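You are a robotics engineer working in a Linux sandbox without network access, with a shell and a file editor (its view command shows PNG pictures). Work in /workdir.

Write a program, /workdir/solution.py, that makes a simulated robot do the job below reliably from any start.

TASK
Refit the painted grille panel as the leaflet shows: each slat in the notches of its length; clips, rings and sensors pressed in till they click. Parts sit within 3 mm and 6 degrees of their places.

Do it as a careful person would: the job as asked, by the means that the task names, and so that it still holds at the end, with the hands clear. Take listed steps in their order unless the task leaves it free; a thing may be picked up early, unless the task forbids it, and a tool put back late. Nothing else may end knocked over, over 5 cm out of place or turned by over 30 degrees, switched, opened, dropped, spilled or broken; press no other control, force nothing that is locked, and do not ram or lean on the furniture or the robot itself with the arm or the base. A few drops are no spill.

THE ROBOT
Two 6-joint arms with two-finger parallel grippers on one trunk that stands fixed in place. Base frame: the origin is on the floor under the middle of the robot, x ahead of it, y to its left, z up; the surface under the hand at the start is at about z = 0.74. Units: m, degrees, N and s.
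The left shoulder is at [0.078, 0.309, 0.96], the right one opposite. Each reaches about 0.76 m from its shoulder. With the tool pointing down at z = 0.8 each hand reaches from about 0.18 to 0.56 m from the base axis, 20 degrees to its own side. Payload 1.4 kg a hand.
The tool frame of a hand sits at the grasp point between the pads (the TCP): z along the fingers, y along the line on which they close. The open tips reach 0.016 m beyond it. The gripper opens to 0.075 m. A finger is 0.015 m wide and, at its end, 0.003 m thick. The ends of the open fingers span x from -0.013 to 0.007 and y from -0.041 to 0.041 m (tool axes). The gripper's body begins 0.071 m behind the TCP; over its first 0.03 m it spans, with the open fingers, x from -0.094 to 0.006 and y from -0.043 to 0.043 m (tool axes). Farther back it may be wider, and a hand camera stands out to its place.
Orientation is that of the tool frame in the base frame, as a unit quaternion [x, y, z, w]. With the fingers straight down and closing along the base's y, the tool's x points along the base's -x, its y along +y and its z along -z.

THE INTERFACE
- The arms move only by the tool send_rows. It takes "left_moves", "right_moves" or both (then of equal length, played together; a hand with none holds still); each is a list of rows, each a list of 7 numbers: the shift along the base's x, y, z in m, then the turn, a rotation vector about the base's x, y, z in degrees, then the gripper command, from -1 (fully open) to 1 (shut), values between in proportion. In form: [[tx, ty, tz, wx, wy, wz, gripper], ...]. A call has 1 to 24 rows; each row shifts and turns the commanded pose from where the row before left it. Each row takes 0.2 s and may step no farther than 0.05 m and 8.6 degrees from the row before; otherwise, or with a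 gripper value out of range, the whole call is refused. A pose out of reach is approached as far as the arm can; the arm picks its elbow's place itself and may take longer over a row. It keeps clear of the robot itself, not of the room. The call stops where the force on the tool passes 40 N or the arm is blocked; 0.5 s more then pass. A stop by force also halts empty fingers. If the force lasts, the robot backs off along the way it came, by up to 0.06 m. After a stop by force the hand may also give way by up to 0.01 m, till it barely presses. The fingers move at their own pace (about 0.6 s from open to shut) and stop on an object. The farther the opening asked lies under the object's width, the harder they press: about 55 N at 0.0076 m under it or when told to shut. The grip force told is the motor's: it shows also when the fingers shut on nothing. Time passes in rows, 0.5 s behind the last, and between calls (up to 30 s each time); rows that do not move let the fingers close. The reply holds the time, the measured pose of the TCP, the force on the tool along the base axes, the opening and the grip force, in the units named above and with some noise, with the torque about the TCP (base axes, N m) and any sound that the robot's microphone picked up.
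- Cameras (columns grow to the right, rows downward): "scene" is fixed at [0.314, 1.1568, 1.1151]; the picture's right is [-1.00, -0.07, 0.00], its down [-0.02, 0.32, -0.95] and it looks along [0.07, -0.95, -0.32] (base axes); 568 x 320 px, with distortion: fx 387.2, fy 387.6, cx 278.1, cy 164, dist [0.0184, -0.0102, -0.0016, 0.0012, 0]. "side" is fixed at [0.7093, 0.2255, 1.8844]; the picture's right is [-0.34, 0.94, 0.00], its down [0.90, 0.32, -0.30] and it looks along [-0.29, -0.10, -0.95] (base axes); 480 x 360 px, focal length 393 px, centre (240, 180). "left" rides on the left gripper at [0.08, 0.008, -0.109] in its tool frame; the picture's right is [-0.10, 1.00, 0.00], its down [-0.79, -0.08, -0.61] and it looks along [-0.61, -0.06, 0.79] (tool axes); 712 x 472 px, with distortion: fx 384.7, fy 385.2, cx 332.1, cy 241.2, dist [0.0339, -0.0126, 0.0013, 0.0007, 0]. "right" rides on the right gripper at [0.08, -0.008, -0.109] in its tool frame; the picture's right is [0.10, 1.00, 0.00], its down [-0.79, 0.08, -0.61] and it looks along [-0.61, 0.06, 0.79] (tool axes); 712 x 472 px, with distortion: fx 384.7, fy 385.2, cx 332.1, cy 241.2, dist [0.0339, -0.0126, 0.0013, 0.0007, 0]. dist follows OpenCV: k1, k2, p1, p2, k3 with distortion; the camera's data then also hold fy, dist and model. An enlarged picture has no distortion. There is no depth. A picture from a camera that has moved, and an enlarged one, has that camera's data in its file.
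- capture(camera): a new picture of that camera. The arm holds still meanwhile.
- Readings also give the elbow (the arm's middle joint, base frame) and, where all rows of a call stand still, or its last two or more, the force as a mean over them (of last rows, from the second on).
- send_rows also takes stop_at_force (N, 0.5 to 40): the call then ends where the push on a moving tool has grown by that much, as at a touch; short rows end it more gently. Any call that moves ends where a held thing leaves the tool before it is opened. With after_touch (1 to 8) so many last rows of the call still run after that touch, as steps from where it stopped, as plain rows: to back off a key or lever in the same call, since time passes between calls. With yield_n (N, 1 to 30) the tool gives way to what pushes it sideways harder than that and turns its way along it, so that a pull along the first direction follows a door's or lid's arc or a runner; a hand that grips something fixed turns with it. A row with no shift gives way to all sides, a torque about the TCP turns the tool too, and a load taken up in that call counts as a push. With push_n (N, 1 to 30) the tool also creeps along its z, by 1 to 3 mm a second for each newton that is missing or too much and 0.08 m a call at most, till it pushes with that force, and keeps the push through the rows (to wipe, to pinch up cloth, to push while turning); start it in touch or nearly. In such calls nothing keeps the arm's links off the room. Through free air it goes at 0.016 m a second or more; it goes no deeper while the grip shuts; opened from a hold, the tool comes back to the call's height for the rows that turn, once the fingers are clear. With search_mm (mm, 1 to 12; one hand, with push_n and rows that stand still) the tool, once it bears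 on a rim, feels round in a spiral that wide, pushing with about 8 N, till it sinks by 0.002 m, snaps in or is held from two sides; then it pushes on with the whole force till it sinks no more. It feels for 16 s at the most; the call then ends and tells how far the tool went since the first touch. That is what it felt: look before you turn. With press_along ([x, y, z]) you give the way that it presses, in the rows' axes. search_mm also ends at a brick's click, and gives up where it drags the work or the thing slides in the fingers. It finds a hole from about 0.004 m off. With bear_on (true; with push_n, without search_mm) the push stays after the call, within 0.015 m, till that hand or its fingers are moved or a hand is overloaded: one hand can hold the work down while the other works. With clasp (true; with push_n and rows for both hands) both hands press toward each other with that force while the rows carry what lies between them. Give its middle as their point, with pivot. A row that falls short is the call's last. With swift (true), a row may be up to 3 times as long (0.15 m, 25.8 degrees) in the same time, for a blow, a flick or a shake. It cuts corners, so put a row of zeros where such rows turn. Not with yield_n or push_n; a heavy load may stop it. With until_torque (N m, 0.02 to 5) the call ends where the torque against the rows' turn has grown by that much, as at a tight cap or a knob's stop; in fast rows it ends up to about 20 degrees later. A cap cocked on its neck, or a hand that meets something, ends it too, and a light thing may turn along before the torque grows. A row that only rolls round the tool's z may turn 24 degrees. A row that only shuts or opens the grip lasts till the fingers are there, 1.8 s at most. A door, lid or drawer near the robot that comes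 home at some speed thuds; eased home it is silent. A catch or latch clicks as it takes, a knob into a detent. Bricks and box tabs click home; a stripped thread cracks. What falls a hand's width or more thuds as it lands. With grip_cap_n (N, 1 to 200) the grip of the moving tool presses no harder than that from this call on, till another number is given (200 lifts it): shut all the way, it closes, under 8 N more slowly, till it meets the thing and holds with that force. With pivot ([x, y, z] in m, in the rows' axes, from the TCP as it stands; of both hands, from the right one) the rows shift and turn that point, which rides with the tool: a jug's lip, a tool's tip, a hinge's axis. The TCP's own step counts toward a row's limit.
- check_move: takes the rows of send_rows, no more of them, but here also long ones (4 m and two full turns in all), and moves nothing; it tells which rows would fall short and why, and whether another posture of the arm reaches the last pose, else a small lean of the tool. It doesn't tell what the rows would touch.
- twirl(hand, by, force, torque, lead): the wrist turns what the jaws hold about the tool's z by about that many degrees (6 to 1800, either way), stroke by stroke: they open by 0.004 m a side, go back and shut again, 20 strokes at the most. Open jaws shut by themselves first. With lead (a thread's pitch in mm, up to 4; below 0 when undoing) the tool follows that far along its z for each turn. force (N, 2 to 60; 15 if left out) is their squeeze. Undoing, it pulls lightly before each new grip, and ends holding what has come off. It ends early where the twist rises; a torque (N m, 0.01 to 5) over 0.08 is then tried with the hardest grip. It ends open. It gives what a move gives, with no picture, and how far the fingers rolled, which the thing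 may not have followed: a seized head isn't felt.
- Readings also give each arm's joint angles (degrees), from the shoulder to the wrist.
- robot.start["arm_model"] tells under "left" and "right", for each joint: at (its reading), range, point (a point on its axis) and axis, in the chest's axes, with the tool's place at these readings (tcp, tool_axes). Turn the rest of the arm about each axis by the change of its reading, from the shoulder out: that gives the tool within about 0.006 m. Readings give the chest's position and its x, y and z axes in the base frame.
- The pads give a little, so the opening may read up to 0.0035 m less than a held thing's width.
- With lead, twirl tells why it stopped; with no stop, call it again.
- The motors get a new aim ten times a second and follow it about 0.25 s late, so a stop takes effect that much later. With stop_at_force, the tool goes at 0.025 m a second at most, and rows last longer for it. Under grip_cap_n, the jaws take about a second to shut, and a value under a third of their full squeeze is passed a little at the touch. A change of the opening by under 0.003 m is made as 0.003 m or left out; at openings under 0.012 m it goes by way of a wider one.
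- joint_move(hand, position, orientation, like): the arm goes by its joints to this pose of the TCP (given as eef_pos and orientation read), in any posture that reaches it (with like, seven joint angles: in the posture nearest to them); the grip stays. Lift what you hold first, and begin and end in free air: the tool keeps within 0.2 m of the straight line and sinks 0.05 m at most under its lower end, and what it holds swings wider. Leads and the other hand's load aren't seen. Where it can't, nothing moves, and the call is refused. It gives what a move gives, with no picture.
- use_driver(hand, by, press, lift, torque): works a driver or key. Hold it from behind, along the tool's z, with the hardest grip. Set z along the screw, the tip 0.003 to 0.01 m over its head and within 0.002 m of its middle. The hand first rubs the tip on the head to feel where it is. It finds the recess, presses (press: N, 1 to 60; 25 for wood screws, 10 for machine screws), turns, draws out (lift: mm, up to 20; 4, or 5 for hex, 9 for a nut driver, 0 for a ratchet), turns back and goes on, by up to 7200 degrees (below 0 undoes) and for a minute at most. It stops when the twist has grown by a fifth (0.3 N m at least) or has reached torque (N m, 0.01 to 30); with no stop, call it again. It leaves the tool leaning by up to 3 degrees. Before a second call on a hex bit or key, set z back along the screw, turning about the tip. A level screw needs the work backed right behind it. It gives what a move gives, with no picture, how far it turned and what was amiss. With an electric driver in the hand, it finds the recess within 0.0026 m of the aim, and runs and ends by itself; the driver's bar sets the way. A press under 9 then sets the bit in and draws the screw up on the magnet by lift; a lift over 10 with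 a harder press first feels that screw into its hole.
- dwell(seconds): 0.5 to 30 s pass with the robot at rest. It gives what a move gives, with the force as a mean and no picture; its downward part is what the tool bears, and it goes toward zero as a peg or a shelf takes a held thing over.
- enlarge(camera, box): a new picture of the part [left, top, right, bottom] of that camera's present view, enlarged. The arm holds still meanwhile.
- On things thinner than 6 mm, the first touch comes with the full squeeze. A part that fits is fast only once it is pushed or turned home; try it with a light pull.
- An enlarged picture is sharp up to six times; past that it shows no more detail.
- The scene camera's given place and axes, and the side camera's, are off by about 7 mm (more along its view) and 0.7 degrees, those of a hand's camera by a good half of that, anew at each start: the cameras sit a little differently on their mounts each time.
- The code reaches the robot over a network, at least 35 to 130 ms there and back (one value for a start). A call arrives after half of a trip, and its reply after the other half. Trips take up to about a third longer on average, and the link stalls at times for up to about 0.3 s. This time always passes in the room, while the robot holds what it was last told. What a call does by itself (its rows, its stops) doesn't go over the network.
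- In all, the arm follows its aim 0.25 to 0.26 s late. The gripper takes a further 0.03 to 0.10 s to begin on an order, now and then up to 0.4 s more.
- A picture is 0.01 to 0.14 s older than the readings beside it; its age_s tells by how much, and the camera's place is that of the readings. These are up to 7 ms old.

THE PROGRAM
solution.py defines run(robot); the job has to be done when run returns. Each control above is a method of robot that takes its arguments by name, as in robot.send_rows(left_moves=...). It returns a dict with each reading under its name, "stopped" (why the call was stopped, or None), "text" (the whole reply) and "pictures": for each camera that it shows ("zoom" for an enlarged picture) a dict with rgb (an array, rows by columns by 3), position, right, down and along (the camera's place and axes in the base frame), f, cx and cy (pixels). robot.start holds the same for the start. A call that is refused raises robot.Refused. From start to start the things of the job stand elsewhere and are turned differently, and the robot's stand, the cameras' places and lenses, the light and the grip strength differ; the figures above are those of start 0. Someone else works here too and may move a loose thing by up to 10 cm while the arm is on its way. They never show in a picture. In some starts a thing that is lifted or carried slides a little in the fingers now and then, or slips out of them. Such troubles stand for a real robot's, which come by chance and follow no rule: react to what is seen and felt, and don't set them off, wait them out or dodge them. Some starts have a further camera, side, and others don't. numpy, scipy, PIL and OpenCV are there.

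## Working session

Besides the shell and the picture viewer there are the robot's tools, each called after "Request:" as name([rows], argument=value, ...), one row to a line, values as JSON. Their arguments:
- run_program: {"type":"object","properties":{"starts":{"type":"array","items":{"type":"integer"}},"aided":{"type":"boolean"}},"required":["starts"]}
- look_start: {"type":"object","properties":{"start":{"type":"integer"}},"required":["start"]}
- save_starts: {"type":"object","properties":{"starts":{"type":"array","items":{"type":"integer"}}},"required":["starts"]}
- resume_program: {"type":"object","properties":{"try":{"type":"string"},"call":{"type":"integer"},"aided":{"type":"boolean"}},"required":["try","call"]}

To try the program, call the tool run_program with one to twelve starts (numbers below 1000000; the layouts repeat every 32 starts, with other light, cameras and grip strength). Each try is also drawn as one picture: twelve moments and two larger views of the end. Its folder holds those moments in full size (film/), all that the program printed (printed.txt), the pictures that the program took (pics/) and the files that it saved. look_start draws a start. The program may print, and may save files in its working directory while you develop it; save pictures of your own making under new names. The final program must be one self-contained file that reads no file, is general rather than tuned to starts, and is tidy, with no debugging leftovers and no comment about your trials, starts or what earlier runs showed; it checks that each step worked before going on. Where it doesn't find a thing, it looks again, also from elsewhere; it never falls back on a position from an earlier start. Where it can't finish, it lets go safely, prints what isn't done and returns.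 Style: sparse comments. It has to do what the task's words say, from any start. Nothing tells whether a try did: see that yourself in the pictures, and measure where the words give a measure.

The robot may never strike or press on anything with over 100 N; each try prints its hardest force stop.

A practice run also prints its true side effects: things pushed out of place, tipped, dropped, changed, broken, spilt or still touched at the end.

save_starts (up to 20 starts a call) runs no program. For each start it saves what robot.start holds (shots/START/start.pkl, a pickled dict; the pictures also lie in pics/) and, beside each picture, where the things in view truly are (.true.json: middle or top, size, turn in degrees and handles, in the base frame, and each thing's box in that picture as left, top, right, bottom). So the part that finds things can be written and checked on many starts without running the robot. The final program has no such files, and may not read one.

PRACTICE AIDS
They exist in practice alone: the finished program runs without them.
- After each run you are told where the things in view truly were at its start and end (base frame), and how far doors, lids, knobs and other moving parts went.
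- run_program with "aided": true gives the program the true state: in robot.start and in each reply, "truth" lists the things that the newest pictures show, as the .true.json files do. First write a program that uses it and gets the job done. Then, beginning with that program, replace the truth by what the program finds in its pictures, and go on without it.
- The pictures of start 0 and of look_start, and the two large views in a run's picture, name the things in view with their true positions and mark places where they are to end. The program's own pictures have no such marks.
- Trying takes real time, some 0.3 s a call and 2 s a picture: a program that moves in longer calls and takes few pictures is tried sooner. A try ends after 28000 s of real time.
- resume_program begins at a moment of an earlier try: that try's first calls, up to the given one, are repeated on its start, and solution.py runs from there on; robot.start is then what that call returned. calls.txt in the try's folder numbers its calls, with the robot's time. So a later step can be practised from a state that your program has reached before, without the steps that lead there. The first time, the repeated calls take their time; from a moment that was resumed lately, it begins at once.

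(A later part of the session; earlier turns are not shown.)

Request:
run_program(starts=[49,51,52,58,81,83,84,90], aided=true)

```text
start 49: the program ran to its end; ended at 401 s after 239 calls; force stops 0; side effects: none; picture: runs/024_start49/film.png
truly, at the start (base frame, m): shortest slat middle [0.382, 0.083, 0.751], turned -83.0 degrees; short slat middle [0.356, 0.43, 0.751], turned -102.0 degrees; long slat middle [0.333, 0.103, 0.751], turned -90.0 degrees; longest slat middle [0.294, 0.265, 0.751], turned -94.0 degrees; side trim middle [0.484, 0.66, 0.748], turned -7.0 degrees; fog light middle [0.66, 0.67, 0.757], turned -131.0 degrees; side trim middle [0.44, -0.066, 0.748], turned -105.0 degrees; fog light middle [0.601, -0.219, 0.757], turned 116.0 degrees; fog light ring middle [0.681, 0.464, 0.747], turned 131.0 degrees; fog light ring middle [0.578, -0.062, 0.747], turned -11.0 degrees; parking sensor middle [0.77, 0.495, 0.753], turned 4.0 degrees; parking sensor middle [0.354, 0.588, 0.753], turned 109.0 degrees; push clip middle [0.68, -0.126, 0.749], turned 97.0 degrees; push clip middle [0.339, -0.119, 0.749], turned 107.0 degrees; push clip middle [0.363, -0.2, 0.749], turned -79.0 degrees; push clip middle [0.491, -0.219, 0.749], turned -144.0 degrees
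truly, at the end (base frame, m): shortest slat middle [0.382, 0.083, 0.751], turned -83.0 degrees; short slat middle [0.356, 0.43, 0.751], turned -102.0 degrees; long slat middle [0.333, 0.103, 0.751], turned -90.0 degrees; longest slat middle [0.294, 0.265, 0.751], turned -94.0 degrees; side trim middle [0.484, 0.66, 0.748], turned -7.0 degrees; fog light middle [0.551, 0.43, 0.771], turned -162.0 degrees; side trim middle [0.44, -0.066, 0.748], turned -105.0 degrees; fog light middle [0.551, 0.068, 0.771], turned 157.0 degrees; fog light ring middle [0.551, 0.43, 0.777], turned 144.0 degrees; fog light ring middle [0.551, 0.068, 0.777], turned 31.0 degrees; parking sensor middle [0.485, 0.415, 0.767], turned 96.0 degrees; parking sensor middle [0.485, 0.083, 0.767], turned 160.0 degrees; push clip middle [0.68, -0.126, 0.749], turned 97.0 degrees; push clip middle [0.339, -0.119, 0.749], turned 107.0 degrees; push clip middle [0.363, -0.2, 0.749], turned -79.0 degrees; push clip middle [0.491, -0.219, 0.749], turned -144.0 degrees
Trying again: a parking sensor lies askew in the fingers.
Trying again: a parking sensor was put back.

start 51: the program ran to its end; ended at 313 s after 193 calls; force stops 0; side effects: none; picture: runs/024_start51/film.png
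truly, at the start (base frame, m): shortest slat middle [0.339, 0.044, 0.751], turned -84.0 degrees; short slat middle [0.292, 0.348, 0.751], turned -62.0 degrees; long slat middle [0.254, 0.117, 0.751], turned -97.0 degrees; longest slat middle [0.611, 0.357, 0.751], turned 97.0 degrees; side trim middle [0.437, 0.704, 0.748], turned -2.0 degrees; fog light middle [0.487, 0.553, 0.757], turned -112.0 degrees; side trim middle [0.444, -0.027, 0.748], turned -99.0 degrees; fog light middle [0.618, 0.115, 0.757], turned 100.0 degrees; fog light ring middle [0.662, 0.611, 0.747], turned 11.0 degrees; fog light ring middle [0.649, 0.007, 0.747], turned 139.0 degrees; parking sensor middle [0.274, 0.612, 0.753], turned 114.0 degrees; parking sensor middle [0.402, 0.532, 0.753], turned 98.0 degrees; push clip middle [0.498, -0.223, 0.749], turned -140.0 degrees; push clip middle [0.56, -0.105, 0.749], turned 1.0 degrees; push clip middle [0.25, -0.043, 0.749], turned 76.0 degrees; push clip middle [0.41, -0.134, 0.756], turned -155.0 degrees
truly, at the end (base frame, m): shortest slat middle [0.339, 0.044, 0.751], turned -84.0 degrees; short slat middle [0.292, 0.348, 0.751], turned -62.0 degrees; long slat middle [0.254, 0.117, 0.751], turned -97.0 degrees; longest slat middle [0.611, 0.357, 0.751], turned 97.0 degrees; side trim middle [0.437, 0.704, 0.748], turned -2.0 degrees; fog light middle [0.487, 0.553, 0.757], turned -112.0 degrees; side trim middle [0.444, -0.027, 0.748], turned -99.0 degrees; fog light middle [0.618, 0.115, 0.757], turned 100.0 degrees; fog light ring middle [0.662, 0.611, 0.747], turned 11.0 degrees; fog light ring middle [0.649, 0.007, 0.747], turned 139.0 degrees; parking sensor middle [0.274, 0.612, 0.753], turned 114.0 degrees; parking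 sensor middle [0.402, 0.532, 0.753], turned 98.0 degrees; push clip middle [0.537, 0.125, 0.776], turned 157.0 degrees; push clip middle [0.537, 0.373, 0.776], turned 115.0 degrees; push clip middle [0.423, 0.153, 0.776], turned 167.0 degrees; push clip middle [0.423, 0.345, 0.776], turned -95.0 degrees

start 52: the program ran to its end; ended at 462 s after 278 calls; force stops 0; side effects: none; picture: runs/024_start52/film.png
truly, at the start (base frame, m): shortest slat middle [0.329, -0.067, 0.751], turned -86.0 degrees; short slat middle [0.271, 0.115, 0.751], turned -86.0 degrees; long slat middle [0.506, -0.23, 0.751], turned 175.0 degrees; longest slat middle [0.36, 0.231, 0.751], turned 95.0 degrees; side trim middle [0.417, 0.424, 0.748], turned -54.0 degrees; fog light middle [0.738, 0.464, 0.757], turned -74.0 degrees; side trim middle [0.442, -0.429, 0.748], turned -54.0 degrees; fog light middle [0.31, -0.369, 0.757], turned 87.0 degrees; fog light ring middle [0.468, 0.538, 0.747], turned -177.0 degrees; fog light ring middle [0.292, -0.247, 0.747], turned 72.0 degrees; parking sensor middle [0.601, 0.496, 0.753], turned 44.0 degrees; parking sensor middle [0.571, 0.384, 0.753], turned 132.0 degrees; push clip middle [0.64, -0.15, 0.749], turned 49.0 degrees; push clip middle [0.584, -0.055, 0.749], turned 76.0 degrees; push clip middle [0.69, -0.283, 0.749], turned 100.0 degrees; push clip middle [0.691, -0.086, 0.749], turned 123.0 degrees
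truly, at the end (base frame, m): shortest slat middle [0.329, -0.067, 0.751], turned -86.0 degrees; short slat middle [0.271, 0.115, 0.751], turned -86.0 degrees; long slat middle [0.506, -0.23, 0.751], turned 175.0 degrees; longest slat middle [0.36, 0.231, 0.751], turned 95.0 degrees; side trim middle [0.417, 0.424, 0.748], turned -54.0 degrees; fog light middle [0.738, 0.464, 0.757], turned -74.0 degrees; side trim middle [0.442, -0.429, 0.748], turned -54.0 degrees; fog light middle [0.31, -0.369, 0.757], turned 87.0 degrees; fog light ring middle [0.468, 0.538, 0.747], turned -177.0 degrees; fog light ring middle [0.292, -0.247, 0.747], turned 72.0 degrees; parking sensor middle [0.601, 0.496, 0.753], turned 44.0 degrees; parking sensor middle [0.571, 0.384, 0.753], turned 132.0 degrees; push clip middle [0.424, 0.005, 0.776], turned 140.0 degrees; push clip middle [0.423, 0.197, 0.776], turned -156.0 degrees; push clip middle [0.537, 0.226, 0.776], turned -118.0 degrees; push clip middle [0.538, -0.023, 0.776], turned -149.0 degrees
Trying again: a push clip was put back.
Trying again: a push clip was put back.
Trying again: a push clip was put back.

start 58: the program ran to its end; ended at 311 s after 184 calls; force stops 0; side effects: none; picture: runs/024_start58/film.png
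truly, at the start (base frame, m): shortest slat middle [0.341, 0.085, 0.751], turned -82.0 degrees; short slat middle [0.279, 0.418, 0.751], turned 104.0 degrees; long slat middle [0.256, 0.1, 0.751], turned -82.0 degrees; longest slat middle [0.353, 0.416, 0.751], turned -97.0 degrees; side trim middle [0.436, 0.569, 0.748], turned -87.0 degrees; fog light middle [0.507, 0.678, 0.757], turned -160.0 degrees; side trim middle [0.342, -0.266, 0.748], turned -139.0 degrees; fog light middle [0.297, -0.073, 0.757], turned -130.0 degrees; fog light ring middle [0.773, 0.487, 0.747], turned 169.0 degrees; fog light ring middle [0.608, -0.051, 0.747], turned -26.0 degrees; parking sensor middle [0.35, 0.705, 0.753], turned 50.0 degrees; parking sensor middle [0.598, 0.408, 0.753], turned 159.0 degrees; push clip middle [0.607, -0.16, 0.749], turned -41.0 degrees; push clip middle [0.476, -0.041, 0.749], turned 146.0 degrees; push clip middle [0.393, -0.05, 0.749], turned 48.0 degrees; push clip middle [0.274, -0.173, 0.749], turned -146.0 degrees
truly, at the end (base frame, m): shortest slat middle [0.341, 0.085, 0.751], turned -82.0 degrees; short slat middle [0.279, 0.418, 0.751], turned 104.0 degrees; long slat middle [0.256, 0.1, 0.751], turned -82.0 degrees; longest slat middle [0.353, 0.416, 0.751], turned -97.0 degrees; side trim middle [0.436, 0.569, 0.748], turned -87.0 degrees; fog light middle [0.501, 0.431, 0.771], turned 168.0 degrees; side trim middle [0.342, -0.266, 0.748], turned -139.0 degrees; fog light middle [0.502, 0.07, 0.771], turned -70.0 degrees; fog light ring middle [0.501, 0.432, 0.777], turned 146.0 degrees; fog light ring middle [0.502, 0.07, 0.777], turned -39.0 degrees; parking sensor middle [0.35, 0.705, 0.753], turned 50.0 degrees; parking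 sensor middle [0.598, 0.408, 0.753], turned 159.0 degrees; push clip middle [0.607, -0.16, 0.749], turned -41.0 degrees; push clip middle [0.476, -0.041, 0.749], turned 146.0 degrees; push clip middle [0.393, -0.05, 0.749], turned 48.0 degrees; push clip middle [0.274, -0.173, 0.749], turned -146.0 degrees
Trying again: a fog light ring lay where it couldn't be taken.

start 81: the program ran to its end; ended at 401 s after 252 calls; force stops 0; side effects: none; picture: runs/024_start81/film.png
truly, at the start (base frame, m): shortest slat middle [0.382, 0.083, 0.751], turned -83.0 degrees; short slat middle [0.356, 0.43, 0.751], turned -102.0 degrees; long slat middle [0.333, 0.103, 0.751], turned -90.0 degrees; longest slat middle [0.294, 0.265, 0.751], turned -94.0 degrees; side trim middle [0.484, 0.66, 0.748], turned -7.0 degrees; fog light middle [0.66, 0.67, 0.757], turned -131.0 degrees; side trim middle [0.44, -0.066, 0.748], turned -105.0 degrees; fog light middle [0.601, -0.219, 0.757], turned 116.0 degrees; fog light ring middle [0.681, 0.464, 0.747], turned 131.0 degrees; fog light ring middle [0.578, -0.062, 0.747], turned -11.0 degrees; parking sensor middle [0.77, 0.495, 0.753], turned 4.0 degrees; parking sensor middle [0.354, 0.588, 0.753], turned 109.0 degrees; push clip middle [0.68, -0.126, 0.749], turned 97.0 degrees; push clip middle [0.339, -0.119, 0.749], turned 107.0 degrees; push clip middle [0.363, -0.2, 0.749], turned -79.0 degrees; push clip middle [0.491, -0.219, 0.749], turned -144.0 degrees
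truly, at the end (base frame, m): shortest slat middle [0.382, 0.083, 0.751], turned -83.0 degrees; short slat middle [0.356, 0.43, 0.751], turned -102.0 degrees; long slat middle [0.342, 0.1, 0.751], turned -94.0 degrees; longest slat middle [0.294, 0.265, 0.751], turned -94.0 degrees; side trim middle [0.484, 0.66, 0.748], turned -7.0 degrees; fog light middle [0.553, 0.43, 0.771], turned -158.0 degrees; side trim middle [0.44, -0.066, 0.748], turned -105.0 degrees; fog light middle [0.551, 0.068, 0.771], turned 152.0 degrees; fog light ring middle [0.553, 0.43, 0.777], turned 143.0 degrees; fog light ring middle [0.551, 0.068, 0.777], turned 32.0 degrees; parking sensor middle [0.487, 0.416, 0.767], turned 97.0 degrees; parking sensor middle [0.485, 0.084, 0.767], turned 160.0 degrees; push clip middle [0.68, -0.126, 0.749], turned 97.0 degrees; push clip middle [0.339, -0.119, 0.749], turned 107.0 degrees; push clip middle [0.363, -0.2, 0.749], turned -79.0 degrees; push clip middle [0.491, -0.219, 0.749], turned -144.0 degrees
Trying again: a parking sensor lies askew in the fingers.
Trying again: a parking sensor was put back.

start 83: the program ran to its end; ended at 364 s after 231 calls; force stops 0; side effects: none; picture: runs/024_start83/film.png
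truly, at the start (base frame, m): shortest slat middle [0.339, 0.044, 0.751], turned -84.0 degrees; short slat middle [0.292, 0.348, 0.751], turned -62.0 degrees; long slat middle [0.254, 0.117, 0.751], turned -97.0 degrees; longest slat middle [0.611, 0.357, 0.751], turned 97.0 degrees; side trim middle [0.437, 0.704, 0.748], turned -2.0 degrees; fog light middle [0.487, 0.553, 0.757], turned -112.0 degrees; side trim middle [0.444, -0.027, 0.748], turned -99.0 degrees; fog light middle [0.618, 0.115, 0.757], turned 100.0 degrees; fog light ring middle [0.662, 0.611, 0.747], turned 11.0 degrees; fog light ring middle [0.649, 0.007, 0.747], turned 139.0 degrees; parking sensor middle [0.274, 0.612, 0.753], turned 114.0 degrees; parking sensor middle [0.402, 0.532, 0.753], turned 98.0 degrees; push clip middle [0.56, -0.105, 0.749], turned 1.0 degrees; push clip middle [0.25, -0.043, 0.749], turned 76.0 degrees; push clip middle [0.41, -0.134, 0.756], turned -155.0 degrees; clip block middle [0.43, -0.133, 0.748], turned -88.0 degrees
truly, at the end (base frame, m): shortest slat middle [0.339, 0.044, 0.751], turned -84.0 degrees; short slat middle [0.292, 0.348, 0.751], turned -62.0 degrees; long slat middle [0.254, 0.117, 0.751], turned -97.0 degrees; longest slat middle [0.611, 0.357, 0.751], turned 97.0 degrees; side trim middle [0.437, 0.704, 0.748], turned -2.0 degrees; fog light middle [0.487, 0.553, 0.757], turned -112.0 degrees; side trim middle [0.444, -0.027, 0.748], turned -99.0 degrees; fog light middle [0.618, 0.115, 0.757], turned 100.0 degrees; fog light ring middle [0.662, 0.611, 0.747], turned 11.0 degrees; fog light ring middle [0.649, 0.007, 0.747], turned 139.0 degrees; parking sensor middle [0.274, 0.612, 0.753], turned 114.0 degrees; parking sensor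 middle [0.402, 0.532, 0.753], turned 98.0 degrees; push clip middle [0.539, 0.127, 0.776], turned -174.0 degrees; push clip middle [0.536, 0.376, 0.776], turned 106.0 degrees; push clip middle [0.424, 0.154, 0.776], turned 170.0 degrees; push clip middle [0.422, 0.346, 0.776], turned -104.0 degrees

start 84: the program ran to its end; ended at 498 s after 281 calls; force stops 0; side effects: none; picture: runs/024_start84/film.png
truly, at the start (base frame, m): shortest slat middle [0.329, -0.067, 0.751], turned -86.0 degrees; short slat middle [0.271, 0.115, 0.751], turned -86.0 degrees; long slat middle [0.506, -0.23, 0.751], turned 175.0 degrees; longest slat middle [0.36, 0.231, 0.751], turned 95.0 degrees; side trim middle [0.417, 0.424, 0.748], turned -54.0 degrees; fog light middle [0.738, 0.464, 0.757], turned -74.0 degrees; side trim middle [0.442, -0.429, 0.748], turned -54.0 degrees; fog light middle [0.31, -0.369, 0.757], turned 87.0 degrees; fog light ring middle [0.468, 0.538, 0.747], turned -177.0 degrees; fog light ring middle [0.292, -0.247, 0.747], turned 72.0 degrees; parking sensor middle [0.601, 0.496, 0.753], turned 44.0 degrees; parking sensor middle [0.571, 0.384, 0.753], turned 132.0 degrees; push clip middle [0.64, -0.15, 0.749], turned 49.0 degrees; push clip middle [0.584, -0.055, 0.749], turned 76.0 degrees; push clip middle [0.69, -0.283, 0.749], turned 100.0 degrees; push clip middle [0.691, -0.086, 0.749], turned 123.0 degrees
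truly, at the end (base frame, m): shortest slat middle [0.329, -0.067, 0.751], turned -86.0 degrees; short slat middle [0.271, 0.115, 0.751], turned -86.0 degrees; long slat middle [0.506, -0.23, 0.751], turned 175.0 degrees; longest slat middle [0.36, 0.231, 0.751], turned 95.0 degrees; side trim middle [0.417, 0.424, 0.748], turned -54.0 degrees; fog light middle [0.738, 0.464, 0.757], turned -74.0 degrees; side trim middle [0.442, -0.429, 0.748], turned -54.0 degrees; fog light middle [0.31, -0.369, 0.757], turned 87.0 degrees; fog light ring middle [0.468, 0.538, 0.747], turned -177.0 degrees; fog light ring middle [0.292, -0.247, 0.747], turned 72.0 degrees; parking sensor middle [0.601, 0.496, 0.753], turned 44.0 degrees; parking sensor middle [0.571, 0.384, 0.753], turned 132.0 degrees; push clip middle [0.536, -0.024, 0.776], turned 96.0 degrees; push clip middle [0.424, 0.198, 0.776], turned -169.0 degrees; push clip middle [0.539, 0.225, 0.776], turned -112.0 degrees; clip block middle [0.465, -0.29, 0.748], turned -90.0 degrees
Trying again: a push clip was put back.
Trying again: a push clip was put back.
Trying again: a push clip isn't where it was.
Trying again: a push clip was put back.

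start 90: the program ran to its end; ended at 377 s after 214 calls; force stops 0; side effects: none; picture: runs/024_start90/film.png
truly, at the start (base frame, m): shortest slat middle [0.341, 0.085, 0.751], turned -82.0 degrees; short slat middle [0.28, 0.418, 0.751], turned 104.0 degrees; long slat middle [0.256, 0.1, 0.751], turned -82.0 degrees; longest slat middle [0.353, 0.416, 0.751], turned -97.0 degrees; side trim middle [0.436, 0.569, 0.748], turned -87.0 degrees; fog light middle [0.507, 0.678, 0.757], turned -160.0 degrees; side trim middle [0.342, -0.266, 0.748], turned -140.0 degrees; fog light middle [0.297, -0.073, 0.757], turned -130.0 degrees; fog light ring middle [0.773, 0.487, 0.747], turned 169.0 degrees; fog light ring middle [0.608, -0.052, 0.747], turned -26.0 degrees; parking sensor middle [0.35, 0.705, 0.753], turned 50.0 degrees; parking sensor middle [0.598, 0.408, 0.753], turned 159.0 degrees; push clip middle [0.607, -0.16, 0.749], turned -41.0 degrees; push clip middle [0.476, -0.041, 0.749], turned 146.0 degrees; push clip middle [0.393, -0.05, 0.749], turned 48.0 degrees; push clip middle [0.274, -0.174, 0.749], turned -146.0 degrees
truly, at the end (base frame, m): shortest slat middle [0.341, 0.085, 0.751], turned -82.0 degrees; short slat middle [0.28, 0.418, 0.751], turned 104.0 degrees; long slat middle [0.256, 0.1, 0.751], turned -82.0 degrees; longest slat middle [0.353, 0.416, 0.751], turned -97.0 degrees; side trim middle [0.436, 0.569, 0.748], turned -87.0 degrees; fog light middle [0.501, 0.431, 0.771], turned 161.0 degrees; side trim middle [0.342, -0.266, 0.748], turned -140.0 degrees; fog light middle [0.501, 0.069, 0.771], turned -69.0 degrees; fog light ring middle [0.502, 0.431, 0.777], turned 140.0 degrees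; fog light ring middle [0.502, 0.069, 0.777], turned -25.0 degrees; parking sensor middle [0.35, 0.705, 0.753], turned 50.0 degrees; parking sensor middle [0.598, 0.408, 0.753], turned 159.0 degrees; push clip middle [0.607, -0.16, 0.749], turned -41.0 degrees; push clip middle [0.476, -0.041, 0.749], turned 146.0 degrees; push clip middle [0.393, -0.05, 0.749], turned 48.0 degrees; push clip middle [0.274, -0.174, 0.749], turned -146.0 degrees
Trying again: a fog light ring lay where it couldn't be taken.
Trying again: a fog light ring was put back.
Trying again: a fog light ring isn't where it was.
```

```bash
cd /workdir && ls && wc -l src/*.py && cat lg.sh && ls tries 2>/dev/null | tail -20
```

```text
__pycache__
ba0.py
ba1.py
bb.sh
bench.py
build.py
calls.py
core.py
crop.py
devlib.py
dv.py
e1.py
e2.py
e3.py
e4.py
e5.py
e6.py
ed.py
exp
final_023.py
fing.py
harness.py
kin0.py
kin1.py
leaf.py
lg.sh
meas.py
mkres.py
mont.py
off.py
pics
plot.py
proj.py
replay.py
runs
seq.py
sh.py
shots
showlog.py
solution.py
src
src_013
src_014
src_015
src_016
src_016pre
src_018
src_019
src_020
src_022
src_023
start0
t1.py
t10.py
t11.py
t12.py
t13.py
t14.py
t15.py
t16.py
t17.py
t18.py
t19.py
t2.py
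t20.py
t21.py
t22.py
t23.py
t24.py
t25.py
t26.py
t27.py
t28.py
t29.py
t3.py
t30.py
t31.py
t32.py
t33.py
t34.py
t35.py
t36.py
t37.py
t38.py
t39.py
t4.py
t40.py
t41.py
t42.py
t5.py
t50.py
t51.py
t52.py
t53.py
t54.py
t55.py
t6.py
t7.py
t8.py
t9.py
tab.py
tmp
unused.py
vis0.py
   108 src/a_geom.py
   363 src/b_shapes.py
   300 src/c_vision.py
   318 src/d_search.py
   267 src/e_arm.py
   106 src/f_plan.py
   264 src/g_bench.py
   171 src/h_grasp.py
   430 src/i_hands.py
   185 src/j_job.py
  2512 total
#!/bin/bash
# lg.sh run from to [pattern to drop]
awk -v a=$2 -v b=$3 '{ if (match($0,/^\[[0-9]+/)) n=substr($0,2,RLENGTH-1)+0; if (n>=a && n<=b) print }' runs/$1/log.txt | grep -v -E "${4:-travel|locate|paint}" | sed -E 's/np.float64//g; s/array//g; s/ +/ /g; s/\[ /[/g; s/ \]/]/g; s/\. /.0 /g' | cut -c1-${W:-200}
```

```bash
cd /workdir && ls runs | tail -12 && W=170 ./lg.sh 024_start81 0 400 | tail -70
```

```text
023_start24
023_start25
023_start26
023_start27
024_start49
024_start51
024_start52
024_start58
024_start81
024_start83
024_start84
024_start90
[172 269s] truth-est [0.7 0.2 4.7] z 0.776 tilt 0 est 0.4 yaw 
[172 269s] put 0.0 (0, 0, 50)
[172 269s] present miss [134.0 -505.1 13.7 0.1 0.2 50.]
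[175 278s] SLID? 0.58 56 0.61 57
[175 278s] SLID? 0.58 56 0.59 57
[175 278s] hold 0.58 56 [-0.1 -0.1 0.2 0.2 0.6 0.] width 20.4 True
[175 278s] truth-est [-4.5 -0.6 6.4] z 0.793 tilt 1 est 1.0 yaw 
[175 278s] present miss [-3.3 -0.9 -2.4 -0.1 -0.4 0.3]
[178 281s] dip 0 [0.0 0.] [-0.0 -0.2 17.6 0.1 0.1 0.1]
[179 283s] sink 11.0 [0.4 -0.5 11.6 0.1 0.1 0.1] [-3.0 1.4 -0.1]
[180 286s] sink 7.5 [0.0 0.5 7.2 -0.1 0.2 0.1] [1.8 -1.4 -1.1]
[181 288s] sink 4.0 [-0.2 0.0 4.9 0.1 0.1 0.] [1.1 -0.5 0.2]
[182 290s] sink 0.5 [0.5 0.3 2.8 -0.0 0.1 0.1] [1.5 -0.4 1.1]
[183 291s] HEIGHT parking sensor 2.8
[183 291s] truth-est [-4.7 -1.1 5.6] z 0.77 tilt 0 est 0.6 yaw 
[185 293s] push left 0.0 (0, 0, 60)
[187 294s] SITS parking sensor [(0.93, 55, (0.9)), (0.93, 55, (0.9))] 1.0 [True]
[187 294s] truth-est [-4.1 -0.7 6.6] z 0.768 tilt 0 est 0.5 yaw 
[190 297s] heard snap
[190 297s] pushed [-2.1 -0.4 -2.4 -1.3 0.8 0.5] True [0.7 2.5 19.7]
[190 297s] truth-est [-4.1 0.3 5.6] z 0.767 tilt 0 est 0.5 yaw 
[192 299s] costs [[inf]] 0 0 0
[192 299s] staging left 24 inf 0.0 [-180.0 -20.]
[192 299s] staging right 24 inf 0.0 [-180.0 -20.]
[192 299s] RESCUE parking sensor [7.4 inf] [240.0 245.0 -17.] 1.0
[192 299s] take left parking sensor cost 7.4 tilt (43, 36, -62) miss [265.4 397.9 -32.3 55.9 -44.6 -88.2]
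[194 306s] spot parking sensor 0.78 (0.82, 0.95, 90) moved [-1.0 1.0 -0.8] False
[194 306s] take left parking sensor cost 7.3 tilt (43, 36, -62) miss [0.7 0.2 1.0 0.0 -0.5 -0.3]
[199 311s] at part [0.3 0.2 1.5 -0.1 -0.3 0.2]
[200 312s] gripped 21.6
[202 313s] SLID? 0.22 83 0.26 82
[202 313s] SLID? 0.22 83 0.33 64
[202 313s] hold 0.22 83 [-1.3 0.2 -0.3 0.0 1.3 0.2] width 22.1 False
[202 313s] TROUBLE a parking sensor lies askew in the fingers
[209 328s] TROUBLE a parking sensor was put back
[209 328s] truth-est [-6.5 2.7 2.1] z 0.753 tilt 0 est 2.5 yaw 
[216 345s] found [('parking s', False, 0.99, (0.99, 1.0, 51), [-150.0, 104.0, -17.0], 0)]
[216 345s] stock [('longest s', 0.82, -235, 15), ('short sla', 0.75, -175, 179), ('shortest ', 0.62, -148, -167), ('shortest ', 0.61, -199, -167), ('side trim', 0.84, -90
[216 345s] costs [[0.2]] 0 0 0
[216 345s] take left parking sensor cost 0.2 tilt (0, 0, 1) miss [-25.6 47.6 -144.5 0.4 -0.1 -117.2]
[218 361s] spot parking sensor 0.79 (0.79, 1.0, 83) moved [0.4 0.1 -0.] True
[218 361s] take left parking sensor cost 0.2 tilt (0, 0, 1) miss [1.6 -0.0 0.5 -0.7 0.3 -0.6]
[222 365s] at part [0.7 0.3 0.4 0.0 0.2 -0.1]
[223 366s] gripped 20.4
[225 367s] hold 0.89 57 [-0.4 -0.1 -0.3 -0.0 -0.4 0.] width 20.4 True
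[225 367s] truth-est [-2.4 0.8 5.4] z 0.778 tilt 0 est 0.5 yaw 
[225 367s] put 0.0 (0, 0, 0)
[225 367s] present miss [103.6 62.0 12.9 0.0 0.1 -0.6]
[227 370s] SLID? 0.57 56 0.59 57
[227 370s] SLID? 0.57 56 0.7 67
[227 370s] hold 0.57 56 [0.0 0.0 -0.0 0.0 -0.1 -0.] width 20.4 True
[227 370s] truth-est [-1.5 0.3 5.8] z 0.793 tilt 0 est 0.4 yaw 
[227 370s] present miss [1.4 0.9 -2.7 0.0 0.2 -0.1]
[231 374s] dip 0 [0.0 0.] [-0.9 -0.1 16.5 0.1 0.0 0.]
[232 376s] sink 11.0 [-1.7 -0.1 15.3 0.2 -0.1 0.1] [4.1 0.7 6.5]
[233 377s] HEIGHT parking sensor 15.3
[233 377s] truth-est [-1.2 0.1 6.] z 0.783 tilt 0 est 0.5 yaw 
[238 381s] dip 1 [1.0 0.] [-0.6 -0.4 17.5 -0.1 0.2 0.]
[239 383s] sink 11.0 [0.3 -0.4 11.4 -0.1 0.1 0.] [-0.6 0.5 -0.1]
[240 385s] sink 7.5 [-0.1 -0.2 7.4 -0.2 0.1 0.] [3.2 0.9 -0.7]
[241 387s] sink 4.0 [-0.5 -0.3 3.4 -0.2 0.2 0.] [1.6 1.7 -0.9]
[242 389s] sink 0.5 [-0.6 -0.4 1.6 -0.2 0.2 0.] [3.4 0.0 2.5]
[242 389s] HEIGHT parking sensor 1.6
[242 389s] truth-est [-2.0 0.8 5.] z 0.768 tilt 0 est 0.9 yaw 
[244 392s] push left 0.0 (0, 0, 0)
[246 393s] SITS parking sensor [(0.95, 56, (0.5)), (0.94, 56, (0.5))] 1.0 [True]
[246 393s] truth-est [-0.6 0.4 6.6] z 0.768 tilt 0 est 0.6 yaw 
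[249 396s] heard snap
[249 396s] pushed [-1.1 0.4 -3.1 0.1 -0.0 0.] True [0.6 -0.1 18.1]
[249 396s] truth-est [-0.6 0.4 5.6] z 0.767 tilt 1 est 0.6 yaw 
```

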